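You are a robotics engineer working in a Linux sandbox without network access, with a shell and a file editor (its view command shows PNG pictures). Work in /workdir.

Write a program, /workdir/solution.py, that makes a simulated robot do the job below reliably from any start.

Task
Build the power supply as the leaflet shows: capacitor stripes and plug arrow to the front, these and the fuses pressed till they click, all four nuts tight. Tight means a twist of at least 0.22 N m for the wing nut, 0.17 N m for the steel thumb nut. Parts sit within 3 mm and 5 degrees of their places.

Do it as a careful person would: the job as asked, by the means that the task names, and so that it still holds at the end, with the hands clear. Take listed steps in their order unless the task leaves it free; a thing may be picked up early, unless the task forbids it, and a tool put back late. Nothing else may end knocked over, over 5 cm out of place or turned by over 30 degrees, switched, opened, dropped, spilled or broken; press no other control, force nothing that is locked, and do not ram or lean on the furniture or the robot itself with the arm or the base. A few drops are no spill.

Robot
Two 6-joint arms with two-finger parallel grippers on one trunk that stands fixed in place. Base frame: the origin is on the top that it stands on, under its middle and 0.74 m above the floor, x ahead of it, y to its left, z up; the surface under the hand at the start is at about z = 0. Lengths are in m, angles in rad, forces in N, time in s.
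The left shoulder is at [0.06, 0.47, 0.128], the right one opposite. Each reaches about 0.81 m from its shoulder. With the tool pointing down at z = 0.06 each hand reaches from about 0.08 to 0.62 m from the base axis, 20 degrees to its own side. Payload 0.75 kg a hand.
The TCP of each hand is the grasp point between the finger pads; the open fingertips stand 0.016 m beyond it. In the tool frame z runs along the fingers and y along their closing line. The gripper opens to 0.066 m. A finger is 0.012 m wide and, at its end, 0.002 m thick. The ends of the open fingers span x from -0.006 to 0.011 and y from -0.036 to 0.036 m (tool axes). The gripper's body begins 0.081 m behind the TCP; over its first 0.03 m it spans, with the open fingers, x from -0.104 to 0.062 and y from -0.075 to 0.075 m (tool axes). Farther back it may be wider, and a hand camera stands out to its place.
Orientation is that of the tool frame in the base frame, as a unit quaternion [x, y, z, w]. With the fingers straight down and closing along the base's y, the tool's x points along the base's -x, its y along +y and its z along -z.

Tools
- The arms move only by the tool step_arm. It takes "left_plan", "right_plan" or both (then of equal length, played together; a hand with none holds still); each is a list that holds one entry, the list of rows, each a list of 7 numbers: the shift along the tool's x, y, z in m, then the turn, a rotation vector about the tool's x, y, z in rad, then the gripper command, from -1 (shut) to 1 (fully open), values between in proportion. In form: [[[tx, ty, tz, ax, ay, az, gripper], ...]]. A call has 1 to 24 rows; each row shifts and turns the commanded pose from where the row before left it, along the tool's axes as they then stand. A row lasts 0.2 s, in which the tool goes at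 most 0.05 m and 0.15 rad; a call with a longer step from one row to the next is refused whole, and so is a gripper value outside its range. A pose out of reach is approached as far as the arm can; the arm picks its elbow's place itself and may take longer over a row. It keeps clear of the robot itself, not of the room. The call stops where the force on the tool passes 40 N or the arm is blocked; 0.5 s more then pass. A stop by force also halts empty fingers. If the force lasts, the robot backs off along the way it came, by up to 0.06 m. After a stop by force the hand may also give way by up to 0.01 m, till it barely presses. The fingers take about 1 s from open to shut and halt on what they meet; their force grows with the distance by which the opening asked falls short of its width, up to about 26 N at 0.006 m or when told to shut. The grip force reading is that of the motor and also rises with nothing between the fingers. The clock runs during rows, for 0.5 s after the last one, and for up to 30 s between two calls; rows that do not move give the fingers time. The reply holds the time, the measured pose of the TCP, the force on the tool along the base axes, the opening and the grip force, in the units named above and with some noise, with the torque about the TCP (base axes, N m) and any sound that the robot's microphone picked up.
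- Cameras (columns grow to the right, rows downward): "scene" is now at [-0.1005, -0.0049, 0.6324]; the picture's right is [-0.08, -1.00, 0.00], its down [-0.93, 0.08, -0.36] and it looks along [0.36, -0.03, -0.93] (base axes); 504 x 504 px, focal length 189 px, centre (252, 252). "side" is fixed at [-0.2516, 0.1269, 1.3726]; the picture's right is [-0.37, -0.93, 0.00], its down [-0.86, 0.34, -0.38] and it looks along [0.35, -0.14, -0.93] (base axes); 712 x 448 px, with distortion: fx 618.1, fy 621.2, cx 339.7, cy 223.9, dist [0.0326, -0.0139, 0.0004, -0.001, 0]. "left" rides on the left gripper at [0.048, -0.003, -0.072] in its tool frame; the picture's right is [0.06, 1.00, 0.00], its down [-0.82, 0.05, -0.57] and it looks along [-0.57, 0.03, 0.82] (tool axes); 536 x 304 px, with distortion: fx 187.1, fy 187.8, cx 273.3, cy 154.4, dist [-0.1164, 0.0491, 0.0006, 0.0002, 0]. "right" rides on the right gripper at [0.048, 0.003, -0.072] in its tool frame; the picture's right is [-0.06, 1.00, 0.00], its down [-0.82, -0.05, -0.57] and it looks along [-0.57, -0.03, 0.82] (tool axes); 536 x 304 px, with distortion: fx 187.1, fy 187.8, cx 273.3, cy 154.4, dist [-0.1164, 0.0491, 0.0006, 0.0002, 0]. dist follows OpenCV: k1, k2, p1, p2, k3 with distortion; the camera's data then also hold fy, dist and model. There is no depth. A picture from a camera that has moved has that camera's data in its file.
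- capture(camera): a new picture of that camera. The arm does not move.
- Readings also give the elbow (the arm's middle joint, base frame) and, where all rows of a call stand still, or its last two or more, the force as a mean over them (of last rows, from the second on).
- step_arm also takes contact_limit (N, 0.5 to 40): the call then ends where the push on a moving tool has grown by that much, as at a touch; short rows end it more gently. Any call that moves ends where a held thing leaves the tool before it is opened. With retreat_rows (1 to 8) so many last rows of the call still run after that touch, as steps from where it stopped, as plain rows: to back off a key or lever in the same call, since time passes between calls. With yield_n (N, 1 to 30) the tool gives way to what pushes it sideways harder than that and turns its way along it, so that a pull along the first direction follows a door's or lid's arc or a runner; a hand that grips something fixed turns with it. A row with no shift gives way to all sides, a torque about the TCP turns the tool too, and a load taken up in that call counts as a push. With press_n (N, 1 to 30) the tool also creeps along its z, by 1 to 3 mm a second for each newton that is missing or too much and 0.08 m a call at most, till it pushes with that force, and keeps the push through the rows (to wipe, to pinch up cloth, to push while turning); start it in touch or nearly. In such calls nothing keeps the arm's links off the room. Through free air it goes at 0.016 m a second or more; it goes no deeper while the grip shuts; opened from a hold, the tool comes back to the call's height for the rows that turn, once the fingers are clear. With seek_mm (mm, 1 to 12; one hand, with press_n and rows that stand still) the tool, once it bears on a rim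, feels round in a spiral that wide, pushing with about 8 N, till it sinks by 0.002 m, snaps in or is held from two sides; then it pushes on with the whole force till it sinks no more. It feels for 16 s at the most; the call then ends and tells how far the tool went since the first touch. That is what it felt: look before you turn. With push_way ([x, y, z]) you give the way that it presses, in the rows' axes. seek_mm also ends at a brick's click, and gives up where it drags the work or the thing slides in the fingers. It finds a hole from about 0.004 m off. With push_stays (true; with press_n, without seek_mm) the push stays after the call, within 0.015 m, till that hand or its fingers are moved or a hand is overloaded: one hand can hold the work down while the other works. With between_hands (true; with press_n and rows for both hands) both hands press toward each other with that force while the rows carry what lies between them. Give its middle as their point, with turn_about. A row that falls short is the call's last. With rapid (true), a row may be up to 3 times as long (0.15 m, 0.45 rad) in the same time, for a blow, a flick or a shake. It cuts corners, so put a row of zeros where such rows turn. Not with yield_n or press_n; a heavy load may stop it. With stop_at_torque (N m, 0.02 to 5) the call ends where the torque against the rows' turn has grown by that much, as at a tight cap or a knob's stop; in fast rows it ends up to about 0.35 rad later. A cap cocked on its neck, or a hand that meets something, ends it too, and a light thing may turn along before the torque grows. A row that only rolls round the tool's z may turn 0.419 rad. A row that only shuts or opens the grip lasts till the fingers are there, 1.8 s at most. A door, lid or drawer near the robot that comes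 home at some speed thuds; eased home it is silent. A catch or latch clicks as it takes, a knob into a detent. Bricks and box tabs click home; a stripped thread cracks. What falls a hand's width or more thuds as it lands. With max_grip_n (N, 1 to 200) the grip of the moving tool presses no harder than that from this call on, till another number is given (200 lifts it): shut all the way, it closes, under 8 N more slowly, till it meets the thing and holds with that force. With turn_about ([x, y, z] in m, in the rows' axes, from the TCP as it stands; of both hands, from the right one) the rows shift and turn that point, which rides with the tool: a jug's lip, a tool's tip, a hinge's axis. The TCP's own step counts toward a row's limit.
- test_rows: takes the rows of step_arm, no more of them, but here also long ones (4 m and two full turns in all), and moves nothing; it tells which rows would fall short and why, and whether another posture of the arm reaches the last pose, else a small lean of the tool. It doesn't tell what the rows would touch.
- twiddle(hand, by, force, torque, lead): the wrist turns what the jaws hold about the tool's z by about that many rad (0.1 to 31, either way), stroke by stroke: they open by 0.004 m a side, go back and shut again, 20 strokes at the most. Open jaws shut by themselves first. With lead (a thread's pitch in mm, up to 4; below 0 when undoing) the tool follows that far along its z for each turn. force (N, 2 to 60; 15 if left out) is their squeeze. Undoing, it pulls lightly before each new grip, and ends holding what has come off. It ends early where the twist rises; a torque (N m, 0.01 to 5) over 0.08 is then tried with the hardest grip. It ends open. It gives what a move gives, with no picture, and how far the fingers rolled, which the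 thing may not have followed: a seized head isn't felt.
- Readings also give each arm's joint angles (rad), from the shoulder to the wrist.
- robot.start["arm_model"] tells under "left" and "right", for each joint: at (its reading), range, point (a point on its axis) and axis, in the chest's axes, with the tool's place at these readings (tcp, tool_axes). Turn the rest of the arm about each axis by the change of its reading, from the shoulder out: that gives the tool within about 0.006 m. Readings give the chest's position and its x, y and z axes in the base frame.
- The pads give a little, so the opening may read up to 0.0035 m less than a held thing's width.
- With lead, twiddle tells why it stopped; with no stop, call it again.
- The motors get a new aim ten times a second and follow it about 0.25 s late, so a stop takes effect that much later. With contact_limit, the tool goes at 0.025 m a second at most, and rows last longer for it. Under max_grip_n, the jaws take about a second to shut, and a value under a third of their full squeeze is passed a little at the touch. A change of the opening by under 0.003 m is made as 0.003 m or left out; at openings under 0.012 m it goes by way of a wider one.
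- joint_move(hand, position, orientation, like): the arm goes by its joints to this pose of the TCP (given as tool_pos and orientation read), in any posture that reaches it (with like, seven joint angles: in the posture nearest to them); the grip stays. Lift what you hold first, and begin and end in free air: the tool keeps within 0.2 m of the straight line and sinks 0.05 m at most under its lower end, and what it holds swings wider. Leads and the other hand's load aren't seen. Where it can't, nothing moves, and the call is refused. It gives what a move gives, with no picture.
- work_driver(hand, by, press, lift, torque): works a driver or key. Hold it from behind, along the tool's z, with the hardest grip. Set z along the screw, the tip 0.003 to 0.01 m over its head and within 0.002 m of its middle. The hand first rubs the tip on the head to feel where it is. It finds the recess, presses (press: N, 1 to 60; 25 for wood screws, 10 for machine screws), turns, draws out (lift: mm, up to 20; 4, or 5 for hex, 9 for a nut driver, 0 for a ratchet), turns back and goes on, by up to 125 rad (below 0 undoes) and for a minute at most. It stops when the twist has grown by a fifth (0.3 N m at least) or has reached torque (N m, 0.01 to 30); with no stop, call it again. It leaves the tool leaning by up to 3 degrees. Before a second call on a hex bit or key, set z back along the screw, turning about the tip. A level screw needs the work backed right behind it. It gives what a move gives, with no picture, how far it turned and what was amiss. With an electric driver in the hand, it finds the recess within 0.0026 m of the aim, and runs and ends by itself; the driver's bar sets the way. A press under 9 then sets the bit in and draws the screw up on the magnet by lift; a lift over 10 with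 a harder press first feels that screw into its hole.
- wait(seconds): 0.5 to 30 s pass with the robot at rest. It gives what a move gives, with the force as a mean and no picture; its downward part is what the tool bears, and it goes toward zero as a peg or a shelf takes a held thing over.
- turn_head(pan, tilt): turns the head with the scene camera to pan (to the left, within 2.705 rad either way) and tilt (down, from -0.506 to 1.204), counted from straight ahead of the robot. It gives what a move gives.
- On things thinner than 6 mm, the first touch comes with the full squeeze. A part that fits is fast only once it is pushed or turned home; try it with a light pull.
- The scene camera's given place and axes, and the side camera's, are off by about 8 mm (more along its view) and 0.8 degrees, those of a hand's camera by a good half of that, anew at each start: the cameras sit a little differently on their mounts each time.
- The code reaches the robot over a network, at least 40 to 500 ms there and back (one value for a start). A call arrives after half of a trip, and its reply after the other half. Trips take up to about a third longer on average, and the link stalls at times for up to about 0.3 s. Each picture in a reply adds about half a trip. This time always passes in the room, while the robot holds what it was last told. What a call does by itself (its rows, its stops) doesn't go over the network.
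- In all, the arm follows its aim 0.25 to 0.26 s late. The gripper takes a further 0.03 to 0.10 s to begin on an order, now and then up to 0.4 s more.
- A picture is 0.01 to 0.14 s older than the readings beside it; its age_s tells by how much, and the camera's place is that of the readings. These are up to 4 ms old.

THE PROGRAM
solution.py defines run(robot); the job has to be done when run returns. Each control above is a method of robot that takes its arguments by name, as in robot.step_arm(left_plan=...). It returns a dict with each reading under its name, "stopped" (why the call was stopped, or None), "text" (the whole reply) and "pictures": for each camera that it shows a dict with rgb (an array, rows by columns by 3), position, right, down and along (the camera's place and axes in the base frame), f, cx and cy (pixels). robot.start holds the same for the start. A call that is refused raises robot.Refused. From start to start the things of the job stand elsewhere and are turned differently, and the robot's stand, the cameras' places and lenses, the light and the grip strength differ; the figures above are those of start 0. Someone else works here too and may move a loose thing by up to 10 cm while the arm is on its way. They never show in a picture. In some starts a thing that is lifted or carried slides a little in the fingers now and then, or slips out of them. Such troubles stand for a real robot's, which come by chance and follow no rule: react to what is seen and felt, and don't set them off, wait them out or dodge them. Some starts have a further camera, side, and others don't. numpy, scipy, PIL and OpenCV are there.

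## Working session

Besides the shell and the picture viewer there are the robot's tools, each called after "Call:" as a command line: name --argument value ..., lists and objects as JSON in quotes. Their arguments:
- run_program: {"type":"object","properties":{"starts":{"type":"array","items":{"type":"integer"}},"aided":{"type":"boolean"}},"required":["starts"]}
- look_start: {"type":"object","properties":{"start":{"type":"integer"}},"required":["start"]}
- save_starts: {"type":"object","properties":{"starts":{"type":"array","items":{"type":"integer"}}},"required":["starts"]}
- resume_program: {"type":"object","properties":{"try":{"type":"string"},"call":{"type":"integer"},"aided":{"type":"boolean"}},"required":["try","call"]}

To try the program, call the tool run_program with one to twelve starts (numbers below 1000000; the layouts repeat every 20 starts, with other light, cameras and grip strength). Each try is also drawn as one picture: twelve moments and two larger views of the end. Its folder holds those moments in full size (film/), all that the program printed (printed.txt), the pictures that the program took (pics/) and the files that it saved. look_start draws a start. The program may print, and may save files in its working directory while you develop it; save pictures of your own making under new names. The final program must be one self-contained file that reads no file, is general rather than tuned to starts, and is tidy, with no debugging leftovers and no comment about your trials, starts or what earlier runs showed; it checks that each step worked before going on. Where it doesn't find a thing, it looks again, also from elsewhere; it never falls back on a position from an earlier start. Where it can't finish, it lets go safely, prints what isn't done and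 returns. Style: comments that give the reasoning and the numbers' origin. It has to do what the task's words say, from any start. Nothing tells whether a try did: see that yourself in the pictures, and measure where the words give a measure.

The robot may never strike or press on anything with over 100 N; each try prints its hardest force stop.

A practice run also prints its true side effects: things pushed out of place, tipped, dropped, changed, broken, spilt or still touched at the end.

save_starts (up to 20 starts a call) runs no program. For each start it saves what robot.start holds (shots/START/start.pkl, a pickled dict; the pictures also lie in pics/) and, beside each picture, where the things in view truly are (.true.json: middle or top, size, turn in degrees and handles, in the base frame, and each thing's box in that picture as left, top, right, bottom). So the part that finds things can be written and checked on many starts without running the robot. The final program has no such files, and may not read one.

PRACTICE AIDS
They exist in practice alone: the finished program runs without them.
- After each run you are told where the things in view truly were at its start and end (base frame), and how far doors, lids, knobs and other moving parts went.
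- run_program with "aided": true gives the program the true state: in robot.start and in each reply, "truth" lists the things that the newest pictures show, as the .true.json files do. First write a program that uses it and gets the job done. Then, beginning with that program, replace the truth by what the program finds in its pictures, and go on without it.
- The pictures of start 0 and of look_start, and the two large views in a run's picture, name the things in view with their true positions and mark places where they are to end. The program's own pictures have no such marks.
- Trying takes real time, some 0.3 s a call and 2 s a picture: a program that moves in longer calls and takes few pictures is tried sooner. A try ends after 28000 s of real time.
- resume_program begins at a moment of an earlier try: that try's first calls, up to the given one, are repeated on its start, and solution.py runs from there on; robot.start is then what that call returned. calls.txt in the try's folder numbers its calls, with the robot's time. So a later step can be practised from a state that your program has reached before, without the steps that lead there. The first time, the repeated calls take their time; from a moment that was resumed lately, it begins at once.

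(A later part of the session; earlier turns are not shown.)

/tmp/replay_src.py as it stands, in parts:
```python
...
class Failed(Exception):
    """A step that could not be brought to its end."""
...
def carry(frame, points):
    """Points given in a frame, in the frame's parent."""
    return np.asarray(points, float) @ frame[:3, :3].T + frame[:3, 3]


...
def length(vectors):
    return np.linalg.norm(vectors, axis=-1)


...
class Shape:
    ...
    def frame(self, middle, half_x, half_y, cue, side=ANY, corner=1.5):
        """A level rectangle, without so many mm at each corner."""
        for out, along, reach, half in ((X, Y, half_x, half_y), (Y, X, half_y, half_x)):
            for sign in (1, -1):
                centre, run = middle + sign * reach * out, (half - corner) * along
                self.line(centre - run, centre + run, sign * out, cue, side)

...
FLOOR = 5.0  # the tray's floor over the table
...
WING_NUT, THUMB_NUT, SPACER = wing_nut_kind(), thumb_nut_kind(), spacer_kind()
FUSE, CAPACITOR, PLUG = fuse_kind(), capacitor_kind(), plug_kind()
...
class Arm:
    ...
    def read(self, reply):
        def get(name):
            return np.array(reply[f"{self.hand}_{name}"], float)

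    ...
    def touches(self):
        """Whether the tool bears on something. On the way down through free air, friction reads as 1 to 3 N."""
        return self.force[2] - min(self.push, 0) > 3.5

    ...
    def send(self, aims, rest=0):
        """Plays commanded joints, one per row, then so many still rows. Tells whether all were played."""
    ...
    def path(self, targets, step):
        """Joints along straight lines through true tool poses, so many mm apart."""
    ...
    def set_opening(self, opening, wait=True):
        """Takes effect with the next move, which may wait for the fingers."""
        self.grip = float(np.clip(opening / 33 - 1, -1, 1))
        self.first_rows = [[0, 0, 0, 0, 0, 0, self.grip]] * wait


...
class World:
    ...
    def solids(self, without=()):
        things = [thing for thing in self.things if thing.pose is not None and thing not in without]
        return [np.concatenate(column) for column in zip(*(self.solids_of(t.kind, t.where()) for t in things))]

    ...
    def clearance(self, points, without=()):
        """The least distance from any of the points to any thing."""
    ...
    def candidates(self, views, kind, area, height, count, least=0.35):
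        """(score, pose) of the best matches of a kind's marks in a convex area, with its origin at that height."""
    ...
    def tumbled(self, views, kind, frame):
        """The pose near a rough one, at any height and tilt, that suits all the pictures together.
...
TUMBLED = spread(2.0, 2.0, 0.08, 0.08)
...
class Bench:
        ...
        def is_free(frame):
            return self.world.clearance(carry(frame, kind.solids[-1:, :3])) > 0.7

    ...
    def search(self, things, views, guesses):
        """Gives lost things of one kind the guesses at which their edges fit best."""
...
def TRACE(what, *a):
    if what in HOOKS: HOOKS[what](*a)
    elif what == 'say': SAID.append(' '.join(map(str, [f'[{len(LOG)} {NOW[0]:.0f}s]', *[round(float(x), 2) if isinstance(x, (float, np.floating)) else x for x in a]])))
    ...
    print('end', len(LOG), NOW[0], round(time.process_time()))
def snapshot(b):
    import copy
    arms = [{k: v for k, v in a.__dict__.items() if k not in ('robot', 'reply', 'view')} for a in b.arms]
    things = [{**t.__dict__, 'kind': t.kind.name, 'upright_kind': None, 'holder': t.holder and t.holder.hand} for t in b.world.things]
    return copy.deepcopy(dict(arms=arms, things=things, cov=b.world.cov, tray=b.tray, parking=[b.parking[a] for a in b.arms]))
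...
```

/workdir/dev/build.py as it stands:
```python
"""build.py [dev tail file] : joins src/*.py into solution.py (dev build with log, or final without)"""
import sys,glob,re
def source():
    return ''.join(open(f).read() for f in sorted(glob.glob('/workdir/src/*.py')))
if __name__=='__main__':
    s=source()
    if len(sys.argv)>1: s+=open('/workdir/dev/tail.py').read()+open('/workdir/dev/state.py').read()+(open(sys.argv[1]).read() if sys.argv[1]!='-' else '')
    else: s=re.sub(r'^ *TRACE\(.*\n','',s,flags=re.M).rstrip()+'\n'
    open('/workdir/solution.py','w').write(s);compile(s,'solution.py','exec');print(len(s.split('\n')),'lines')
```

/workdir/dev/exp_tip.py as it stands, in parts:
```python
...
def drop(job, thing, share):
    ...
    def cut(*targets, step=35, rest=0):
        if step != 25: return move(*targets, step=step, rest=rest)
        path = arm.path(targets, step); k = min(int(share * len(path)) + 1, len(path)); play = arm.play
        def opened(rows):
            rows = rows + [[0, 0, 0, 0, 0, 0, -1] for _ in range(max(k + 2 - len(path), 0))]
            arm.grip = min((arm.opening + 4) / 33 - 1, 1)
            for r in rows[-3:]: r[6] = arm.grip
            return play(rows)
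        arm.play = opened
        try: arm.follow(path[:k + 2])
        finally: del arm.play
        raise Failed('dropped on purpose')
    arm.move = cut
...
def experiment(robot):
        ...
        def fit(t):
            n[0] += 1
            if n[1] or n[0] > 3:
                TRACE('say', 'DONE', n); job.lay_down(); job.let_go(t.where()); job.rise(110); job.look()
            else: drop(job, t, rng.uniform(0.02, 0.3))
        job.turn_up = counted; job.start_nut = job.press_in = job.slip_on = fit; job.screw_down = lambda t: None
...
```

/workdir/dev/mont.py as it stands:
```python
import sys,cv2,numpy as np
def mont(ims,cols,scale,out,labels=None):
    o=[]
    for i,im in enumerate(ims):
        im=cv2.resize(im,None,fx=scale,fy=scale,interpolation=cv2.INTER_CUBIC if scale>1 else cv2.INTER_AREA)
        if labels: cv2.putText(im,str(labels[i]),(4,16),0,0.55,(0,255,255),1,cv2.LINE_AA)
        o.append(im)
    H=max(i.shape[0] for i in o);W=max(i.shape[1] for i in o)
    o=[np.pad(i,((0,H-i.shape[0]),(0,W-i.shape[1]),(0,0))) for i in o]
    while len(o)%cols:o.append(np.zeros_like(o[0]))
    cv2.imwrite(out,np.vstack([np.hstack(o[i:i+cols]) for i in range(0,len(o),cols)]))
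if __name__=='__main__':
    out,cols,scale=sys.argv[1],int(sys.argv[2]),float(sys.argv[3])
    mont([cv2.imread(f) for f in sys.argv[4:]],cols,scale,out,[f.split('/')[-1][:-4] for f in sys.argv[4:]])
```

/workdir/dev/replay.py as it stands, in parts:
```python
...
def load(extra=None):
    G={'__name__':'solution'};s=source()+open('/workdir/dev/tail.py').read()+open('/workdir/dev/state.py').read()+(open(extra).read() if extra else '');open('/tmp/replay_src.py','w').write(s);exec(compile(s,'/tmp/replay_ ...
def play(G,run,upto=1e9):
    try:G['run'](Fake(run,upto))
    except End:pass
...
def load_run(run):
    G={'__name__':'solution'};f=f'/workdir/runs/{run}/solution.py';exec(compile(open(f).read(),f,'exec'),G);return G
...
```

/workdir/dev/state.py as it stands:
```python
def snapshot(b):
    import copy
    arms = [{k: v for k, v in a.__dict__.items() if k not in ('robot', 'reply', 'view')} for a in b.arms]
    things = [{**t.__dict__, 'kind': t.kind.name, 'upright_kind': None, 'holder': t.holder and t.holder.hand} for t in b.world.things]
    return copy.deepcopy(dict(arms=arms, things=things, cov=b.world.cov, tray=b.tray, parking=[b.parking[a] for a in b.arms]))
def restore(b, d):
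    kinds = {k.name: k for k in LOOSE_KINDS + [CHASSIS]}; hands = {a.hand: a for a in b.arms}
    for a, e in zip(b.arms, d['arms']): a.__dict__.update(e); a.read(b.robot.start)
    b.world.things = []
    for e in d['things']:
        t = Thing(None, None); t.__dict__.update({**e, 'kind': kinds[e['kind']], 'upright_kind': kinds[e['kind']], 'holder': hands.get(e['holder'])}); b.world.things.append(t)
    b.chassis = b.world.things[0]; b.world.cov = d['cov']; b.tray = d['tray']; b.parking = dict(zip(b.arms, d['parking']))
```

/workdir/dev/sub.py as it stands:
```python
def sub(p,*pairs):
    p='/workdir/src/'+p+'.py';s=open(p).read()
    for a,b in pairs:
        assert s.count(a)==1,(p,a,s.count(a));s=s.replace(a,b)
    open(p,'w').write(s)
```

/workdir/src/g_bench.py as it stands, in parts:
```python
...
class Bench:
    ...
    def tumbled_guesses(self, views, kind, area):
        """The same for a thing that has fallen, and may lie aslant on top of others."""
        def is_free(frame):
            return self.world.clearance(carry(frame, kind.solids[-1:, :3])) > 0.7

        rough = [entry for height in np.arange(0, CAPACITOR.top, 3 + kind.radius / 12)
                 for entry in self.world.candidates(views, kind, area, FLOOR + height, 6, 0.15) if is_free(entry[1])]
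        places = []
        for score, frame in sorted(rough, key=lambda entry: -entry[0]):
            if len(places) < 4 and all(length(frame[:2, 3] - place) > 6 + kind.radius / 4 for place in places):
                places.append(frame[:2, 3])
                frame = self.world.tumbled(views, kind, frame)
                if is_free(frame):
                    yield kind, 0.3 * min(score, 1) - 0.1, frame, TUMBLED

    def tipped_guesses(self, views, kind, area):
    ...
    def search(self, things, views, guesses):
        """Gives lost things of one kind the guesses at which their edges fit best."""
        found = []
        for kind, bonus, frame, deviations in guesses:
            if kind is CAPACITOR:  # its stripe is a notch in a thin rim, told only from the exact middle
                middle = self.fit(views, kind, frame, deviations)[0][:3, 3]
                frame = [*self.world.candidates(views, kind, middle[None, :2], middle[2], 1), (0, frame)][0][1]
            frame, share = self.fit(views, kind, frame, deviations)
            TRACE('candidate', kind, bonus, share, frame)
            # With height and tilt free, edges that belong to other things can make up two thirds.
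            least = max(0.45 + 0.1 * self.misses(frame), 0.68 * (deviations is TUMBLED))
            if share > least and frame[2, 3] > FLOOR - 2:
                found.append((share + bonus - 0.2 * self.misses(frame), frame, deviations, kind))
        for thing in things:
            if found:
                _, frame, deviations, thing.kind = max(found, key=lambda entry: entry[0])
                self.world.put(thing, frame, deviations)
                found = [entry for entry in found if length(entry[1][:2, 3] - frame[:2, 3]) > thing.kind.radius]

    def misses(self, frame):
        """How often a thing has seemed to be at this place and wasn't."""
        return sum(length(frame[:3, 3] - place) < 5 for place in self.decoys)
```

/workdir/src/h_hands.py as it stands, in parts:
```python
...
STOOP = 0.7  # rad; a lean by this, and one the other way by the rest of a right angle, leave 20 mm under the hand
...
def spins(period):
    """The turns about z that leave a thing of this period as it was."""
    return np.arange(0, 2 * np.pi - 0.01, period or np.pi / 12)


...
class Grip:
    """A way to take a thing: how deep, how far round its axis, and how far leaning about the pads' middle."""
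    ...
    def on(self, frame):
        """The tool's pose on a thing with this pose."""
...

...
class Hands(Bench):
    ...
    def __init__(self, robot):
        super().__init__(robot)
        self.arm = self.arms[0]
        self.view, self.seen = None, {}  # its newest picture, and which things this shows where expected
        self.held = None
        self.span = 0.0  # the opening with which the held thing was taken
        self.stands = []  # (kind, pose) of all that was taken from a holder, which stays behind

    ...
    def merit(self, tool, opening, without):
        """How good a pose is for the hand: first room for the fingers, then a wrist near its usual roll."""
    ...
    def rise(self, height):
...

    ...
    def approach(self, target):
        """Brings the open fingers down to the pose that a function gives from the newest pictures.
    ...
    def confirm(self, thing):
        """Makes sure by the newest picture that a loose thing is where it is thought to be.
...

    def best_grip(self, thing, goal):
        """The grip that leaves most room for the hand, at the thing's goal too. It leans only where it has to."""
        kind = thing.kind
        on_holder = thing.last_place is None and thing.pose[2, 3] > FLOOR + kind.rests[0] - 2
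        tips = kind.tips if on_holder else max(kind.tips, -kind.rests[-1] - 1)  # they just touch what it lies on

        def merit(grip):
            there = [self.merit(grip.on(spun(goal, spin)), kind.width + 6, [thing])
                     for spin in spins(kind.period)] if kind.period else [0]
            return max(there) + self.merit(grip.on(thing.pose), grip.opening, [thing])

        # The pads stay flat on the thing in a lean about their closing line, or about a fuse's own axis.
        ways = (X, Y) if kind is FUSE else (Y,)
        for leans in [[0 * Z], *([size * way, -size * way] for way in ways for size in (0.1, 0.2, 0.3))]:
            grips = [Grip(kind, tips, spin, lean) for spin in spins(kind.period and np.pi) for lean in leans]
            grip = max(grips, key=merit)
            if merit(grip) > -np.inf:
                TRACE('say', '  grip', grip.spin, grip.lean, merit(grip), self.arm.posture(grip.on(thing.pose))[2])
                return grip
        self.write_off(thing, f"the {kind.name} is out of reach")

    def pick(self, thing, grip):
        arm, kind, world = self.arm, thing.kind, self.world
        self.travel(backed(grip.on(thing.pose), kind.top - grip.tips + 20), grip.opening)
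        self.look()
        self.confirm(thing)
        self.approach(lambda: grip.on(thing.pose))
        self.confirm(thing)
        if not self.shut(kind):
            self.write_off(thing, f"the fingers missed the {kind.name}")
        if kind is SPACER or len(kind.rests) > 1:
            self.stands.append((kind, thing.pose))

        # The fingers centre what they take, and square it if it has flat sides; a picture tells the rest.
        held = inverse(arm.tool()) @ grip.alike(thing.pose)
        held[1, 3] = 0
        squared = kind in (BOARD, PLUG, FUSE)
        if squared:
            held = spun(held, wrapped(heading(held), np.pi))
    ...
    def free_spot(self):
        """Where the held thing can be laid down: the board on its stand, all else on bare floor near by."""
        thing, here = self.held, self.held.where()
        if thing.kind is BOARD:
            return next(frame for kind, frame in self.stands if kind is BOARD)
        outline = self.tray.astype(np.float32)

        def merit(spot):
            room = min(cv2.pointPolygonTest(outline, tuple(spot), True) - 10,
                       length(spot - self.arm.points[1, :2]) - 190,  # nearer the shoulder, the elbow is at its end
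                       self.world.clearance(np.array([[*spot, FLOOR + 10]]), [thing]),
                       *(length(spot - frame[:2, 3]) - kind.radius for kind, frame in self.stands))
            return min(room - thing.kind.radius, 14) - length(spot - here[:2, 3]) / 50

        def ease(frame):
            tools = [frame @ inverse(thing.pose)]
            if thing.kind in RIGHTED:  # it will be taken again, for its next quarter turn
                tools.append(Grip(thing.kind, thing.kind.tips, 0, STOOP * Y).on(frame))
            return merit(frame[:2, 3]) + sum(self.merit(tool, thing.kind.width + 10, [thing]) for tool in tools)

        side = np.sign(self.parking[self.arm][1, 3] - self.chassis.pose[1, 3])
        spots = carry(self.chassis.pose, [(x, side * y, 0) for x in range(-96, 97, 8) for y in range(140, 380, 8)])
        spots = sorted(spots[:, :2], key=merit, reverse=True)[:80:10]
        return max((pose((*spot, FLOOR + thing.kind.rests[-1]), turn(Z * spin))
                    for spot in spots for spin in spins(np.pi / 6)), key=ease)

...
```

```bash
cd /workdir && export OMP_NUM_THREADS=1 OPENBLAS_NUM_THREADS=1 && python3 - <<'E'
import sys;sys.path.insert(0,'dev')
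from sub import sub
sub('g_bench',
('''        def is_free(frame):
            return self.world.clearance(carry(frame, kind.solids[-1:, :3])) > 0.7

''',''),
('''                 for entry in self.world.candidates(views, kind, area, FLOOR + height, 6, 0.15) if is_free(entry[1])]
''','''                 for entry in self.world.candidates(views, kind, area, FLOOR + height, 6, 0.15)
                 if self.has_room(kind, entry[1], 0.1)]
'''),
('''                frame = self.world.tumbled(views, kind, frame)
                if is_free(frame):
                    yield kind, 0.3 * min(score, 1) - 0.1, frame, TUMBLED
''','''                yield kind, 0.3 * min(score, 1) - 0.1, self.world.tumbled(views, kind, frame), TUMBLED
'''),
('''            if share > least and frame[2, 3] > FLOOR - 2:
''','''            if share > least and frame[2, 3] > FLOOR - 2 and self.has_room(kind, frame, 0.5):
'''),
('''    def misses(self''','''    def has_room(self, kind, frame, share):
        """Whether the middle of a thing at this pose is clear of all known ones, by a share of its half thickness."""
        solid = kind.solids[-1]
        return self.world.clearance(carry(frame, [solid[:3]])) > share * solid[3:6].min()

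    def misses(self'''))
sub('h_hands',
('''        self.stands = []''','''        self.vain = []  # the tool's poses at which the fingers have not got hold, since they last did
        self.stands = []'''),
('''            return max(there) + self.merit(grip.on(thing.pose), grip.opening, [thing])
''','''            return max(there) + self.grip_merit(grip, thing) - 6 * (kind is CAPACITOR and abs(np.sin(grip.spin)) > 0.1)
'''),
('''            grips = [Grip(kind, tips, spin, lean) for spin in spins(kind.period and np.pi) for lean in leans]
            grip = max(grips, key=merit)
''','''            grip = max((Grip(kind, tips, spin, lean) for spin in sides for lean in leans), key=merit)
'''),
('''        # The pads stay flat''','''        # A capacitor can be taken from any side, though best with its stripe clear of the fingers.
        sides = spins(0 if kind is CAPACITOR else kind.period and np.pi)
        # The pads stay flat'''),
('''    def best_grip(self''','''    def grip_merit(self, grip, thing):
        """A grip that has just failed counts less: something unknown may be in the fingers' way."""
        tool = grip.on(thing.pose)
        repeats = sum(length((tool - old)[:3, 3]) < 8 and abs(tool[:, 1] @ old[:, 1]) > 0.8 for old in self.vain)
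        return self.merit(tool, grip.opening, [thing]) - 5 * repeats

    def best_grip(self'''),
('''        self.confirm(thing)
        self.approach(''','''        self.confirm(thing)
        self.vain.append(grip.on(thing.pose))
        self.approach('''),
('''        if kind is SPACER or len''','''        self.vain.clear()
        if kind is SPACER or len'''),
('''        def merit(grip):
            return self.merit(grip.on(thing.pose), grip.opening, [thing])

        kind = thing.kind
        grip = max((Grip(kind, kind.tips, spin, STOOP * Y) for spin in spins(kind.period)), key=merit)
        TRACE('say', 'TURN UP', merit(grip), grip.spin)
        if merit(grip) > 1.5:
''','''        kind = thing.kind
        grips = [Grip(kind, kind.tips, spin, STOOP * Y) for spin in spins(kind.period)]
        grip = max(grips, key=lambda grip: self.grip_merit(grip, thing))
        TRACE('say', 'TURN UP', self.grip_merit(grip, thing), grip.spin)
        if self.grip_merit(grip, thing) > 1:
'''),
('''            return merit(frame[:2, 3]) + sum(self.merit(tool, thing.kind.width + 10, [thing]) for tool in tools)
''','''            return merit(frame[:2, 3]) + 2 * min(self.merit(tool, thing.kind.width + 14, [thing]) for tool in tools)
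'''),
('[:80:10]','[:160:10]'))
s=open('/workdir/dev/exp_tip.py').read()
s=s.replace("        raise Failed('dropped on purpose')","        arm.send([], rest=3); job.rise(90); arm.set_opening(0); arm.send([], rest=1)\n        raise Failed('dropped on purpose')").replace('rng.uniform(0.02, 0.3)','rng.uniform(0.02, 0.45)')
open('/workdir/dev/exp_tip.py','w').write(s)
E
grep -n "def approach" -A 20 src/h_hands.py; grep -h "approach [2-5]" runs/02[01]_start*/said.txt runs/019_start*/said.txt | awk '{print $4}' | sort | uniq -c;  grep -h "approach [1-5]" runs/02[01]_start*/said.txt runs/019_start*/said.txt | tr -d '[]' | awk '$7<-3.5'
```

```text
160:    def approach(self, target):
161-        """Brings the open fingers down to the pose that a function gives from the newest pictures.
162-
163-        The joints stick too much for small corrections, so a miss is mended by coming down anew.
164-        """
165-        arm, bias = self.arm, np.zeros(3)
166-        for attempt in range(6):
167-            miss = (inverse(target()) @ arm.tool())[:3, 3]
168-            TRACE('say', '  approach', attempt, miss)
169-            if (abs(miss) < ON_TARGET * (1 + 0.15 * attempt * (attempt > 2))).all():
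170-                return
171-            if attempt:
172-                bias -= np.clip(target()[:3, :3] @ miss / 2, -1, 1)
173-            goal = pose(bias) @ target()
174-            self.go(*[backed(goal, 8)] * (2 if miss[2] > -8 else 0), goal, step=4.5)
175-            self.look()
176-        raise Failed("the fingers did not get into place")
177-
178-    def shut(self, kind):
179-        """Tells whether the fingers then span the kind's width, less what the pads give."""
180-        self.arm.set_opening(0)
    197 2
     29 3
      2 4
654 955s   approach 1 -0.8   0.08 -5.36
656 957s   approach 2 -0.97  0.14 -4.82
483 714s   approach 1 -0.01 -0.24 -3.74
312 547s   approach 3 -1.2   1.61 -4.42
```

```bash
cd /workdir && export OMP_NUM_THREADS=1 OPENBLAS_NUM_THREADS=1 && python3 - <<'E'
import sys;sys.path.insert(0,'dev')
from sub import sub
sub('h_hands',
('''            if attempt:
                bias -=''','''            if attempt and miss[2] < -8 and arm.touches():
                break
            if attempt:
                bias -='''))
E
python3 dev/mock.py 2 0.1 | tail -4; python3 dev/build.py dev/exp_tip.py
```

```text
Trying again: the hand was left
Trying again: the clamp disc is no longer where it was
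The power supply is built.
end 695 1172.7000000000658 17
2029 lines
```

Call:
run_program --starts '[5,6,7,8,9,10]' --aided true

```text
start 5: the program ran to its end; ended at 591 s after 338 calls; force stops 0; side effects: none; picture: runs/028_start5/film.png
truly, at the start (base frame, m): red rubber pad middle [0.327, 0.235, 0.016], turned -90.0 degrees; ring transformer middle [0.203, 0.24, 0.019], turned -90.0 degrees; clamp disc middle [0.32, 0.323, 0.016], turned -90.0 degrees; red rubber pad middle [0.327, 0.153, 0.016], turned -90.0 degrees; ring transformer middle [0.203, 0.153, 0.019], turned -90.0 degrees; clamp disc middle [0.21, 0.323, 0.016], turned -90.0 degrees; white spacer middle [0.28, -0.175, 0.012], turned -90.0 degrees; white spacer middle [0.235, -0.175, 0.012], turned -90.0 degrees; white spacer middle [0.28, -0.223, 0.012], turned -90.0 degrees; white spacer middle [0.235, -0.223, 0.012], turned -90.0 degrees; regulator board middle [0.307, -0.33, 0.031], turned -90.0 degrees; wing nut middle [0.268, 0.277, 0.014], turned -78.0 degrees; wing nut middle [0.268, 0.195, 0.014], turned -103.0 degrees; steel thumb nut middle [0.185, -0.173, 0.012], turned -90.0 degrees; steel thumb nut middle [0.185, -0.227, 0.012], turned -90.0 degrees; blue capacitor middle [0.337, -0.173, 0.025], turned -55.0 degrees
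truly, at the end (base frame, m): red rubber pad middle [0.327, 0.235, 0.016], turned -90.0 degrees; ring transformer middle [0.203, 0.24, 0.019], turned -90.0 degrees; clamp disc middle [0.32, 0.323, 0.016], turned -90.0 degrees; red rubber pad middle [0.327, 0.153, 0.016], turned -90.0 degrees; ring transformer middle [0.23, 0.14, 0.019], turned -92.0 degrees; clamp disc middle [0.21, 0.323, 0.016], turned -90.0 degrees; white spacer middle [0.28, -0.175, 0.012], turned -67.0 degrees; white spacer middle [0.235, -0.175, 0.012], turned -90.0 degrees; white spacer middle [0.28, -0.223, 0.012], turned -90.0 degrees; white spacer middle [0.235, -0.223, 0.012], turned -90.0 degrees; regulator board middle [0.307, -0.33, 0.031], turned -90.0 degrees; wing nut middle [0.268, 0.277, 0.014], turned -78.0 degrees; wing nut middle [0.268, 0.195, 0.014], turned -103.0 degrees; steel thumb nut middle [0.178, -0.178, 0.012], turned -19.0 degrees; steel thumb nut middle [0.17, -0.242, 0.012], turned 78.0 degrees; blue capacitor middle [0.337, -0.173, 0.025], turned -55.0 degrees
Trying again: dropped on purpose
Trying again: dropped on purpose
Trying again: dropped on purpose
Trying again: dropped on purpose
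Trying again: dropped on purpose
Trying again: the fingers did not get into place
Trying again: the fingers did not get into place
end 338 590.8 63

start 6: the program ran to its end; ended at 734 s after 452 calls; force stops 0; side effects: none; picture: runs/028_start6/film.png
truly, at the start (base frame, m): red rubber pad middle [0.327, 0.235, 0.016], turned -90.0 degrees; ring transformer middle [0.203, 0.24, 0.019], turned -90.0 degrees; clamp disc middle [0.32, 0.323, 0.016], turned -90.0 degrees; red rubber pad middle [0.327, 0.153, 0.016], turned -90.0 degrees; ring transformer middle [0.203, 0.153, 0.019], turned -90.0 degrees; clamp disc middle [0.21, 0.323, 0.016], turned -90.0 degrees; white spacer middle [0.28, -0.175, 0.012], turned -90.0 degrees; white spacer middle [0.235, -0.175, 0.012], turned -90.0 degrees; white spacer middle [0.28, -0.223, 0.012], turned -90.0 degrees; white spacer middle [0.235, -0.223, 0.012], turned -90.0 degrees; regulator board middle [0.307, -0.33, 0.031], turned -90.0 degrees; wing nut middle [0.268, 0.277, 0.014], turned -78.0 degrees; wing nut middle [0.268, 0.195, 0.014], turned -103.0 degrees; steel thumb nut middle [0.185, -0.173, 0.012], turned -90.0 degrees; steel thumb nut middle [0.185, -0.227, 0.012], turned -90.0 degrees; blue capacitor middle [0.337, -0.173, 0.025], turned -55.0 degrees
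truly, at the end (base frame, m): red rubber pad middle [0.327, 0.235, 0.016], turned -90.0 degrees; ring transformer middle [0.203, 0.24, 0.019], turned -90.0 degrees; clamp disc middle [0.32, 0.323, 0.016], turned -90.0 degrees; red rubber pad middle [0.327, 0.153, 0.016], turned -90.0 degrees; ring transformer middle [0.203, 0.153, 0.019], turned -90.0 degrees; clamp disc middle [0.21, 0.323, 0.016], turned -90.0 degrees; white spacer middle [0.279, -0.175, 0.012], turned -117.0 degrees; white spacer middle [0.235, -0.175, 0.012], turned -90.0 degrees; white spacer middle [0.279, -0.223, 0.012], turned -90.0 degrees; white spacer middle [0.225, -0.259, 0.012], turned 154.0 degrees; regulator board middle [0.307, -0.33, 0.031], turned -90.0 degrees; wing nut middle [0.268, 0.277, 0.014], turned -78.0 degrees; wing nut middle [0.268, 0.195, 0.014], turned -103.0 degrees; steel thumb nut middle [0.202, -0.154, 0.012], turned -107.0 degrees; steel thumb nut middle [0.187, -0.235, 0.012], turned 83.0 degrees; blue capacitor middle [0.322, -0.163, 0.025], turned -91.0 degrees
Trying again: dropped on purpose
Trying again: dropped on purpose
Trying again: dropped on purpose
Trying again: dropped on purpose
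Trying again: dropped on purpose
Trying again: dropped on purpose
end 452 733.9 97

start 7: the program ran to its end; ended at 772 s after 422 calls; force stops 0; side effects: none; picture: runs/028_start7/film.png
truly, at the start (base frame, m): red rubber pad middle [0.327, 0.235, 0.016], turned -90.0 degrees; ring transformer middle [0.203, 0.24, 0.019], turned -90.0 degrees; clamp disc middle [0.32, 0.323, 0.016], turned -90.0 degrees; red rubber pad middle [0.327, 0.153, 0.016], turned -90.0 degrees; ring transformer middle [0.203, 0.153, 0.019], turned -90.0 degrees; clamp disc middle [0.21, 0.323, 0.016], turned -90.0 degrees; white spacer middle [0.28, -0.175, 0.012], turned -90.0 degrees; white spacer middle [0.235, -0.175, 0.012], turned -90.0 degrees; white spacer middle [0.28, -0.223, 0.012], turned -90.0 degrees; white spacer middle [0.235, -0.223, 0.012], turned -90.0 degrees; regulator board middle [0.307, -0.33, 0.031], turned -90.0 degrees; wing nut middle [0.268, 0.277, 0.014], turned -78.0 degrees; wing nut middle [0.268, 0.195, 0.014], turned -103.0 degrees; steel thumb nut middle [0.185, -0.173, 0.012], turned -90.0 degrees; steel thumb nut middle [0.185, -0.227, 0.012], turned -90.0 degrees; blue capacitor middle [0.337, -0.173, 0.025], turned -55.0 degrees
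truly, at the end (base frame, m): red rubber pad middle [0.327, 0.235, 0.016], turned -90.0 degrees; ring transformer middle [0.203, 0.24, 0.019], turned -90.0 degrees; clamp disc middle [0.32, 0.323, 0.016], turned -90.0 degrees; red rubber pad middle [0.327, 0.153, 0.016], turned -90.0 degrees; ring transformer middle [0.203, 0.153, 0.019], turned -90.0 degrees; clamp disc middle [0.21, 0.323, 0.016], turned -90.0 degrees; white spacer middle [0.28, -0.175, 0.012], turned -90.0 degrees; white spacer middle [0.235, -0.175, 0.012], turned -90.0 degrees; white spacer middle [0.28, -0.223, 0.012], turned -90.0 degrees; white spacer middle [0.235, -0.19, 0.011], turned -2.0 degrees; regulator board middle [0.307, -0.33, 0.031], turned -90.0 degrees; wing nut middle [0.268, 0.277, 0.014], turned -78.0 degrees; wing nut middle [0.268, 0.195, 0.014], turned -103.0 degrees; steel thumb nut middle [0.202, -0.155, 0.012], turned 12.0 degrees; steel thumb nut middle [0.203, -0.242, 0.012], turned -89.0 degrees; blue capacitor middle [0.337, -0.173, 0.025], turned -55.0 degrees
Trying again: dropped on purpose
Trying again: dropped on purpose
Trying again: dropped on purpose
Trying again: dropped on purpose
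Trying again: dropped on purpose
Trying again: the spacer is no longer where it was
Trying again: the spacer is no longer where it was
Trying again: the spacer is no longer where it was
Trying again: the spacer is no longer where it was
Trying again: the spacer is no longer where it was
end 422 771.5 100

start 8: the program ran to its end; ended at 834 s after 412 calls; force stops 0; side effects: none; picture: runs/028_start8/film.png
truly, at the start (base frame, m): red rubber pad middle [0.327, 0.235, 0.016], turned -90.0 degrees; ring transformer middle [0.203, 0.24, 0.019], turned -90.0 degrees; clamp disc middle [0.32, 0.323, 0.016], turned -90.0 degrees; red rubber pad middle [0.327, 0.153, 0.016], turned -90.0 degrees; ring transformer middle [0.203, 0.153, 0.019], turned -90.0 degrees; clamp disc middle [0.21, 0.323, 0.016], turned -90.0 degrees; white spacer middle [0.28, -0.175, 0.012], turned -90.0 degrees; white spacer middle [0.235, -0.175, 0.012], turned -90.0 degrees; white spacer middle [0.28, -0.223, 0.012], turned -90.0 degrees; white spacer middle [0.235, -0.223, 0.012], turned -90.0 degrees; regulator board middle [0.307, -0.33, 0.031], turned -90.0 degrees; wing nut middle [0.268, 0.277, 0.014], turned -78.0 degrees; wing nut middle [0.268, 0.195, 0.014], turned -103.0 degrees; steel thumb nut middle [0.185, -0.173, 0.012], turned -90.0 degrees; steel thumb nut middle [0.185, -0.227, 0.012], turned -90.0 degrees; blue capacitor middle [0.337, -0.173, 0.025], turned -55.0 degrees
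truly, at the end (base frame, m): red rubber pad middle [0.327, 0.235, 0.016], turned -90.0 degrees; ring transformer middle [0.203, 0.24, 0.019], turned -90.0 degrees; clamp disc middle [0.32, 0.323, 0.016], turned -90.0 degrees; red rubber pad middle [0.327, 0.153, 0.016], turned -90.0 degrees; ring transformer middle [0.203, 0.153, 0.019], turned -90.0 degrees; clamp disc middle [0.21, 0.323, 0.016], turned -90.0 degrees; white spacer middle [0.21, -0.282, 0.012], turned -110.0 degrees; white spacer middle [0.235, -0.174, 0.012], turned -94.0 degrees; white spacer middle [0.28, -0.223, 0.012], turned -90.0 degrees; white spacer middle [0.235, -0.223, 0.012], turned -90.0 degrees; regulator board middle [0.304, -0.333, 0.031], turned -89.0 degrees; wing nut middle [0.268, 0.277, 0.014], turned -78.0 degrees; wing nut middle [0.268, 0.195, 0.014], turned -103.0 degrees; steel thumb nut middle [0.186, -0.17, 0.012], turned -73.0 degrees; steel thumb nut middle [0.194, -0.235, 0.012], turned 19.0 degrees; blue capacitor middle [0.337, -0.173, 0.025], turned -55.0 degrees
Trying again: dropped on purpose
Trying again: dropped on purpose
Trying again: dropped on purpose
Trying again: dropped on purpose
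Trying again: dropped on purpose
Trying again: dropped on purpose
Trying again: dropped on purpose
Trying again: dropped on purpose
end 412 833.5 112

start 9: the program ran to its end; ended at 235 s after 125 calls; force stops 0; side effects: none; picture: runs/028_start9/film.png
truly, at the start (base frame, m): red rubber pad middle [0.327, 0.235, 0.016], turned -90.0 degrees; ring transformer middle [0.203, 0.24, 0.019], turned -90.0 degrees; clamp disc middle [0.32, 0.323, 0.016], turned -90.0 degrees; red rubber pad middle [0.327, 0.153, 0.016], turned -90.0 degrees; ring transformer middle [0.203, 0.153, 0.019], turned -90.0 degrees; clamp disc middle [0.21, 0.323, 0.016], turned -90.0 degrees; white spacer middle [0.28, -0.175, 0.012], turned -90.0 degrees; white spacer middle [0.235, -0.175, 0.012], turned -90.0 degrees; white spacer middle [0.28, -0.223, 0.012], turned -90.0 degrees; white spacer middle [0.235, -0.223, 0.012], turned -90.0 degrees; regulator board middle [0.307, -0.33, 0.031], turned -90.0 degrees; wing nut middle [0.268, 0.277, 0.014], turned -78.0 degrees; wing nut middle [0.268, 0.195, 0.014], turned -103.0 degrees; steel thumb nut middle [0.185, -0.173, 0.012], turned -90.0 degrees; steel thumb nut middle [0.185, -0.227, 0.012], turned -90.0 degrees; blue capacitor middle [0.337, -0.173, 0.025], turned -55.0 degrees
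truly, at the end (base frame, m): red rubber pad middle [0.327, 0.235, 0.016], turned -90.0 degrees; ring transformer middle [0.203, 0.24, 0.019], turned -90.0 degrees; clamp disc middle [0.32, 0.323, 0.016], turned -90.0 degrees; red rubber pad middle [0.327, 0.153, 0.016], turned -90.0 degrees; ring transformer middle [0.203, 0.153, 0.019], turned -90.0 degrees; clamp disc middle [0.21, 0.323, 0.016], turned -90.0 degrees; white spacer middle [0.28, -0.175, 0.012], turned -90.0 degrees; white spacer middle [0.235, -0.175, 0.012], turned -89.0 degrees; white spacer middle [0.28, -0.223, 0.012], turned -90.0 degrees; white spacer middle [0.235, -0.223, 0.012], turned -90.0 degrees; regulator board middle [0.307, -0.33, 0.031], turned -90.0 degrees; wing nut middle [0.268, 0.277, 0.014], turned -78.0 degrees; wing nut middle [0.268, 0.195, 0.014], turned -103.0 degrees; steel thumb nut middle [0.185, -0.173, 0.012], turned -92.0 degrees; steel thumb nut middle [0.224, -0.182, 0.016], turned -55.0 degrees; blue capacitor middle [0.337, -0.173, 0.025], turned -55.0 degrees
Trying again: dropped on purpose
Trying again: dropped on purpose
end 125 234.4 41

start 10: the program ran to its end; ended at 644 s after 385 calls; force stops 0; side effects: none; picture: runs/028_start10/film.png
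truly, at the start (base frame, m): red rubber pad middle [0.327, 0.235, 0.016], turned -90.0 degrees; ring transformer middle [0.203, 0.24, 0.019], turned -90.0 degrees; clamp disc middle [0.32, 0.323, 0.016], turned -90.0 degrees; red rubber pad middle [0.327, 0.153, 0.016], turned -90.0 degrees; ring transformer middle [0.203, 0.153, 0.019], turned -90.0 degrees; clamp disc middle [0.21, 0.323, 0.016], turned -90.0 degrees; white spacer middle [0.28, -0.175, 0.012], turned -90.0 degrees; white spacer middle [0.235, -0.175, 0.012], turned -90.0 degrees; white spacer middle [0.28, -0.223, 0.012], turned -90.0 degrees; white spacer middle [0.235, -0.223, 0.012], turned -90.0 degrees; regulator board middle [0.307, -0.33, 0.031], turned -90.0 degrees; wing nut middle [0.268, 0.277, 0.014], turned -78.0 degrees; wing nut middle [0.268, 0.195, 0.014], turned -103.0 degrees; steel thumb nut middle [0.185, -0.173, 0.012], turned -90.0 degrees; steel thumb nut middle [0.185, -0.227, 0.012], turned -90.0 degrees; blue capacitor middle [0.337, -0.173, 0.025], turned -55.0 degrees
truly, at the end (base frame, m): red rubber pad middle [0.327, 0.235, 0.016], turned -90.0 degrees; ring transformer middle [0.203, 0.24, 0.019], turned -90.0 degrees; clamp disc middle [0.32, 0.323, 0.016], turned -90.0 degrees; red rubber pad middle [0.327, 0.153, 0.016], turned -90.0 degrees; ring transformer middle [0.203, 0.153, 0.019], turned -90.0 degrees; clamp disc middle [0.21, 0.323, 0.016], turned -90.0 degrees; white spacer middle [0.28, -0.175, 0.012], turned -90.0 degrees; white spacer middle [0.243, -0.134, 0.011], turned 90.0 degrees; white spacer middle [0.28, -0.223, 0.012], turned -90.0 degrees; white spacer middle [0.253, -0.076, 0.02], turned 65.0 degrees; regulator board middle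 [0.307, -0.33, 0.031], turned -90.0 degrees; wing nut middle [0.268, 0.277, 0.014], turned -78.0 degrees; wing nut middle [0.268, 0.195, 0.014], turned -103.0 degrees; steel thumb nut middle [0.203, -0.179, 0.012], turned -25.0 degrees; steel thumb nut middle [0.212, -0.135, 0.016], turned -113.0 degrees; blue capacitor middle [0.337, -0.173, 0.025], turned -55.0 degrees
Trying again: dropped on purpose
Trying again: the thumb nut is no longer where it was
Trying again: dropped on purpose
Trying again: dropped on purpose
Trying again: dropped on purpose
Trying again: dropped on purpose
Trying again: dropped on purpose
Trying again: dropped on purpose
Trying again: the spacer is no longer where it was
end 385 643.8 89
```

```bash
cd /workdir && cat > dev/finds.py <<'E'
import sys,pickle,re,numpy as np
for run in sys.argv[1:]:
    s,L=pickle.load(open(f'/workdir/runs/{run}/log.pkl','rb'));print('##',run)
    for l in open(f'/workdir/runs/{run}/said.txt'):
        if not re.search('FIND|TURN|DONE|MISHAP the|GAVE|confirm [FN]',l):continue
        n=int(l[1:].split()[0]);l=re.sub(r'array|np.float64|[()\',]|\.\d\d?\b(?![^\[]*$)','',l.strip());l=re.sub(' +',' ',l)
        if 'FIND' in l:
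            k=re.search('FIND (thumb nut|spacer|capacitor)',l)[1];T={}
            for e in L[n-8:n]:
                for t in e[2].get('truth',[]):
                    c=tuple(round(x*1000) for x in t['centre'])
                    if k in t['name'] and not (k=='spacer' and min(abs(c[0]-x) for x in(235,280))<2 and min(abs(c[1]-y) for y in(-175,-223))<2):T[c]=t.get('tilt')
            l+=' TRUE '+str(T)
        print(l[:175])
E
python3 dev/finds.py 028_start{5,7,8,9,10} | awk '/FIND thumb nut False.*\] \[.*\] \[/ && !/: (90|180|[1-9][0-9]+)[,}]/{next} {print}'
```

```text
## 028_start5
[69 136s] FIND thumb nut False [ 205 -134 73] [ 210 -155 7] [ 38.55 3.55 175.48] TRUE {(185, -173, 12): 0, (203, -159, 14): 27}
[92 174s] FIND thumb nut TIPPED 22 [ 214 -112 73] [ 212 -142 5] [ -0. 0.01 -91.14] TRUE {(184, -173, 12): 0, (203, -147, 16): 90}
[92 174s] TURN UP 0.11 0.0
[120 221s] FIND thumb nut TIPPED 22 [ 212 -207 5] [ 211 -207 5 ] [ -0.03 -0. 120.9 ] TRUE {(184, -173, 12): 0, (201, -211, 16): 90}
[120 221s] TURN UP 5.89 0.0
[156 286s] DONE [3 2]
[240 420s] FIND thumb nut TIPPED 14 [ 289 -124 72] [ 277 -159 5] [-0.02 -0.02 -0. ] TRUE {(267, -163, 12): 180, (170, -242, 12): 0}
[240 420s] TURN UP 0.36 1.83
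[267 466s] FIND thumb nut TIPPED 14 [ 180 -184 12] [ 181 -184 5] [0.02 0.05 0. ] TRUE {(171, -187, 12): 180, (170, -242, 12): 0}
[267 466s] TURN UP 6.95 1.05
[281 488s] MISHAP the fingers did not get into place
[283 493s] TURN UP 5.64 2.36
[289 502s] MISHAP the fingers did not get into place
[291 507s] TURN UP 4.86 3.14
[320 555s] FIND thumb nut TIPPED 22 [ 196 -184 5] [ 197 -184 5 ] [ 0.02 0.01 -30.07] TRUE {(186, -187, 16): 90, (170, -242, 12): 0}
[320 555s] TURN UP 6.41 0.0
[338 591s] GAVE UP the thumb nut could not be fitted
## 028_start7
[69 138s] FIND thumb nut TIPPED 22 [ 189 -137 72] [ 192 -145 5] [-0.01 -0. 75.97] TRUE {(185, -173, 12): 0, (198, -146, 16): 90}
[69 138s] TURN UP -2.49 0.0
[97 186s] FIND thumb nut TIPPED 22 [ 195 -210 5] [ 196 -210 5] [ 0.01 -0.01 119.74] TRUE {(185, -173, 12): 0, (202, -211, 16): 90}
[97 186s] TURN UP 5.91 0.0
[137 257s] DONE [2 2]
[227 405s] DONE [4 0]
[263 458s] FIND spacer False [ 218.2 -123.98 74.75] False TRUE {(235, -190, 11): 90}
[271 474s] FIND spacer TIPPED 13 [ 255 -216 116. ] [ 208 -336 5] [ -0. -0. -70.16] TRUE {(235, -190, 11): 90}
[271 474s] TURN UP -4.03 3.14
[273 480s] confirm False 0.05
[273 480s] MISHAP the spacer is no longer where it was
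[283 499s] FIND spacer False [ 208.42 -336.36 5.01] False TRUE {(235, -190, 11): 90}
[291 515s] FIND spacer False [ 255.28 -216.94 116. ] False TRUE {(235, -190, 11): 90}
[299 531s] FIND spacer False [ 252. -352. 184.] False TRUE {(235, -190, 11): 90}
[308 548s] FIND spacer TIPPED 13 [255 183 116. ] [209 269 5. ] [ -0. -0. -21.33] TRUE {(235, -190, 11): 90}
[308 548s] TURN UP -12.18 0.0
[310 555s] confirm False -0.09
[310 555s] MISHAP the spacer is no longer where it was
[321 572s] FIND spacer False [209.2 269.33 5. ] False TRUE {(235, -190, 11): 90}
[329 588s] FIND spacer TIPPED 13 [255 183 116. ] [209 269 5] [ 0. -0. 156.35] TRUE {(235, -190, 11): 90}
[329 588s] TURN UP -12.25 3.14
[331 595s] confirm False -0.07
[331 595s] MISHAP the spacer is no longer where it was
[341 610s] FIND spacer False [209.56 269.68 5.01] False TRUE {(235, -190, 11): 90}
[349 626s] FIND spacer TIPPED 13 [255 183 116. ] [209 269 4] [ 0. -0. -22.81] TRUE {(235, -190, 11): 90}
[349 626s] TURN UP -12.31 0.0
[351 633s] confirm False -0.08
[351 633s] MISHAP the spacer is no longer where it was
[361 649s] FIND spacer False [209.72 269.65 4.98] False TRUE {(235, -190, 11): 90}
[369 665s] FIND spacer False [255.28 183.91 116. ] False TRUE {(235, -190, 11): 90}
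[377 682s] FIND spacer TIPPED 13 [252. 316 184. ] [218 215 4] [ 0. -0. 48.19] TRUE {(235, -190, 11): 90}
[377 682s] TURN UP -12.23 0.0
[379 687s] confirm False -0.05
[379 687s] MISHAP the spacer is no longer where it was
[389 705s] FIND spacer False [218.72 215.69 4.95] False TRUE {(235, -190, 11): 90}
[397 720s] FIND spacer False [255.28 183.9 116. ] False TRUE {(235, -190, 11): 90}
[405 738s] FIND spacer False [252. 316.1 184. ] False TRUE {(235, -190, 11): 90}
[414 756s] FIND spacer False [ 255.28 -216.96 116. ] False TRUE {(235, -190, 11): 90}
[422 772s] FIND spacer False [ 252. -352. 184.] False TRUE {(235, -190, 11): 90}
[422 772s] GAVE UP the spacer was not found
## 028_start8
[115 235s] FIND thumb nut TIPPED 14 [ 189 -169 71] [ 195 -227 4] [ -0.03 -0.02 -180.01] TRUE {(185, -172, 12): 0, (201, -222, 12): 180}
[115 235s] TURN UP 4.11 5.24
[144 294s] FIND thumb nut TIPPED 22 [ 204 -215 5] [ 205 -211 5] [ 0.02 0.02 -29.48] TRUE {(185, -172, 12): 0, (211, -207, 16): 90}
[144 294s] TURN UP 5.14 0.0
[182 377s] DONE [4 2]
[219 441s] FIND thumb nut TIPPED 22 [ 217 -160 73] [ 213 -178 5 ] [ -0. -0. -46.3] TRUE {(218, -173, 16): 90, (194, -235, 12): 0}
[219 441s] TURN UP 1.31 0.0
[254 512s] DONE [2 1]
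[290 573s] FIND spacer False [ 249 -115 73] [ 274 -181 4] [ 0.02 -0.07 0. ] TRUE {}
[313 615s] FIND spacer False [ 250 -113 73] [ 274 -181 4] [ 0. -0.06 0. ] TRUE {}
[336 657s] FIND spacer False [ 250 -115 72] [ 274 -181 4] [-0.01 -0.06 0. ] TRUE {}
[344 672s] DONE [4 0]
[379 732s] FIND capacitor False [ 320.91 -163.03 64.6 ] False TRUE {(337, -173, 25): 0}
[387 757s] FIND capacitor False [ 241.85 -211.12 116. ] False TRUE {(337, -173, 25): 0}
[395 781s] FIND capacitor False [ 227.6 -337.92 184. ] False TRUE {(337, -173, 25): 0}
[404 808s] FIND capacitor False [241.85 171.16 116. ] False TRUE {(337, -173, 25): 0}
[412 834s] FIND capacitor False [227.6 299.22 184. ] False TRUE {(337, -173, 25): 0}
[412 834s] GAVE UP the capacitor was not found
## 028_start9
[92 170s] FIND thumb nut False [ 192.67 -158.86 73.2 ] False TRUE {(185, -173, 12): 0, (224, -182, 16): 90}
[100 186s] FIND thumb nut False [ 251.68 -214.09 116. ] False TRUE {(185, -173, 12): 0, (224, -182, 16): 90}
[108 201s] FIND thumb nut False [ 242. -348.4 184. ] False TRUE {(185, -173, 12): 0, (224, -182, 16): 90}
[117 218s] FIND thumb nut False [251.68 174.53 116. ] False TRUE {(185, -173, 12): 0, (224, -182, 16): 90}
[125 234s] FIND thumb nut False [242. 299.3 184. ] False TRUE {(185, -173, 12): 0, (224, -182, 16): 90}
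[125 234s] GAVE UP the thumb nut was not found
## 028_start10
[71 132s] FIND thumb nut TIPPED 22 [ 197 -129 72] [ 201 -139 5 ] [-0.01 0. 91.35] TRUE {(185, -173, 12): 0, (200, -142, 16): 90}
[71 132s] TURN UP 1.81 0.0
[108 193s] DONE [2 1]
[120 210s] confirm False 0.01
[120 210s] MISHAP the thumb nut is no longer where it was
[130 225s] FIND thumb nut False [ 185.45 -170.89 5.24] False TRUE {(204, -244, 12): 0, (203, -235, 26): 0}
[162 278s] FIND thumb nut False [ 251.73 -182.98 73.19] False TRUE {(229, -209, 15): 41, (212, -137, 15): 47}
[170 293s] FIND thumb nut False [ 253 -204 116. ] [ 230 -211 10] [-23.87 -38.56 -82.29] TRUE {(229, -209, 15): 41, (212, -137, 15): 47}
[194 331s] FIND thumb nut False [ 263 -171 73 ] [ 248 -178 4] [ 0.01 -0.01 0. ] TRUE {(248, -181, 12): 0, (212, -137, 15): 47}
[217 367s] FIND thumb nut False [ 262 -166 74] [ 254 -175 4] [ 0.01 -0. 0. ] TRUE {(254, -178, 12): 0, (212, -137, 15): 47}
[225 380s] DONE [4 0]
[261 429s] FIND spacer False [ 228 -145 72] [ 235 -220 4] [-0.01 0.01 -0. ] TRUE {(243, -135, 11): 90}
[284 463s] FIND spacer False [219 -69 73] [ 230 -149 4] [-0.04 -0.01 -0. ] TRUE {(243, -134, 11): 90, (230, -152, 12): 0}
[307 498s] FIND spacer False [224.85 -98.64 73.92] False TRUE {(243, -134, 11): 90, (253, -76, 20): 90}
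[315 512s] FIND spacer False [ 253.79 -204.64 116. ] False TRUE {(243, -134, 11): 90, (253, -76, 20): 90}
[323 527s] FIND spacer False [ 245. -332.5 184. ] False TRUE {(243, -134, 11): 90, (253, -76, 20): 90}
[332 543s] FIND spacer False [253.79 199.27 116. ] False TRUE {(243, -134, 11): 90, (253, -76, 20): 90}
[340 559s] FIND spacer TIPPED 13 [245. 340 184. ] [232 224 4] [ 0. -0. 85.67] TRUE {(243, -134, 11): 90, (253, -76, 20): 90}
[340 559s] TURN UP -11.49 3.14
[342 564s] confirm False 0.01
[342 564s] MISHAP the spacer is no longer where it was
[352 582s] FIND spacer False [232.73 224.69 4.98] False TRUE {(243, -134, 11): 90, (253, -76, 20): 90}
[360 597s] FIND spacer False [253.76 199.26 116. ] False TRUE {(243, -134, 11): 90, (253, -76, 20): 90}
[368 613s] FIND spacer False [245. 340.7 184. ] False TRUE {(243, -134, 11): 90, (253, -76, 20): 90}
[377 630s] FIND spacer False [ 253.76 -204.66 116. ] False TRUE {(243, -134, 11): 90, (253, -76, 20): 90}
[385 644s] FIND spacer False [ 245. -332.5 184. ] False TRUE {(243, -134, 11): 90, (253, -76, 20): 90}
[385 644s] GAVE UP the spacer was not found
```

```bash
cd /workdir && export OMP_NUM_THREADS=1 OPENBLAS_NUM_THREADS=1 && cat > dev/findsnap.py <<'E'
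"""stores state + views of each search of a lost thing: states/RUN.finds"""
import sys;sys.path.insert(0,'/workdir/dev')
from replay import *
for run in sys.argv[1:]:
    G=load_run(run);out=[];old=G['Bench'].search
    def search(b,things,views,guesses):
        if things[0].last_place is not None:
            T={tuple(round(x*1000) for x in t['centre']):t.get('tilt') for e in G['LOG'][-8:] for t in e[2].get('truth',[]) if things[0].kind.name in t['name']}
            out.append(dict(n=len(G['LOG']),start={**b.robot.start,'pictures':{}},state=G['snapshot'](b),index=b.world.things.index(things[0]),true=T,views=[{**v.__dict__,'rgb':v.rgb.astype(np.uint8),'arm':v.arm.hand,'fingers':None} for v in views]))
        old(b,things,views,guesses)
        if things[0].last_place is not None:out[-1]['found']=things[0].pose
    G['Bench'].search=search;G['print']=lambda *a:0;play(G,run);pickle.dump(out,open(f'/workdir/states/{run}.finds','wb'));print(run,len(out))
E
ls runs/028_start5/; (python3 dev/findsnap.py 028_start{5,6,7} 027_start{1,2} > /tmp/a.txt 2>&1 &) ; python3 dev/findsnap.py 028_start{8,9,10} 027_start{3,4}; sleep 20; cat /tmp/a.txt; sed -n '/^\[267/,/^\[296/p' runs/028_start5/said.txt | cut -c1-200
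```

```text
calls.txt
film
film.png
log.pkl
pics
printed.txt
said.txt
solution.py
028_start8 15
028_start9 6
028_start10 20
027_start3 16
027_start4 18
028_start5 9
028_start6 12
028_start7 24
027_start1 14
027_start2 16
[267 466s] FIND thumb nut ('TIPPED', np.float64(14.0)) [ 180.7  -184.31   12.48] (array([ 181.52, -184.66,    5.01]), array([0.02, 0.05, 0.  ]))
[267 466s] TURN UP 6.95 1.05
[269 473s]   confirm True 0.51
[269 473s]   approach 0 [ -0.7    2.88 -33.08]
[271 476s]   approach 1 [-1.12 -6.29 -3.29]
[273 478s]   approach 2 [ 0.02 -4.93 -4.62]
[275 481s]   approach 3 [ 0.42 -5.47 -3.88]
[277 483s]   approach 4 [-1.01 -5.14 -4.07]
[279 486s]   approach 5 [-2.83 -6.08 -2.17]
[281 488s] MISHAP the fingers did not get into place
[282 491s] free hand 37.4
[283 493s] TURN UP 5.64 2.36
[285 497s]   confirm True 0.44
[285 497s]   approach 0 [ -1.48   2.31 -33.69]
[287 500s]   approach 1 [-4.47  3.83 -7.9 ]
[289 502s]   approach 2 [-4.11  2.6  -8.49]
[289 502s] MISHAP the fingers did not get into place
[290 505s] free hand 38.5
[291 507s] TURN UP 4.86 3.14
[293 510s]   confirm True 0.41
[293 510s]   approach 0 [ -0.45   0.64 -31.82]
[295 513s]   approach 1 [-0.83  0.36 -0.02]
[295 513s]   confirm True 0.32
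[297 515s]   taken 22.9 [-1.95  0.   16.49] [-1.95  0.   16.49]
[299 518s]   height thumb nut 0.0 0.25 0.25
[299 518s]   lifted 22.9 [-1.95  0.   16.49] [0. 0. 0.]
[310 540s]   laid [ 196.88 -184.93    5.22] [ -0.25  -0.36 -29.73] 7.48 [ 1.54  0.37  2.05 -0.7   1.41  2.48] [-3.  -3.2 11.9]
[320 555s] FIND thumb nut ('TIPPED', np.float64(22.8)) [ 196.88 -184.93    5.22] (array([ 197.18, -184.22,    5.1 ]), array([  0.02,   0.01, -30.07]))
[320 555s] TURN UP 6.41 0.0
[322 563s]   confirm True 0.24
[322 563s]   approach 0 [  0.86   0.54 -37.06]
[324 566s]   approach 1 [1.19 1.03 0.57]
[324 566s]   confirm True 0.22
[326 568s]   taken 22.9 [-7.24  0.   18.47] [-6.99  0.02 18.68]
[328 571s]   height thumb nut 0.0 0.13 0.13
[328 571s]   lifted 22.9 [-6.99  0.04 18.67] [-0.01 -0.05  0.26]
[337 588s]   laid [ 189.31 -176.18    8.8 ] [-0.06 -0.38  0.16] 7.56 [ 1.64  0.23  2.33 -1.02  1.13  2.44] [-2.4 -3.8 12.2]
[338 591s] GAVE UP the thumb nut could not be fitted
```

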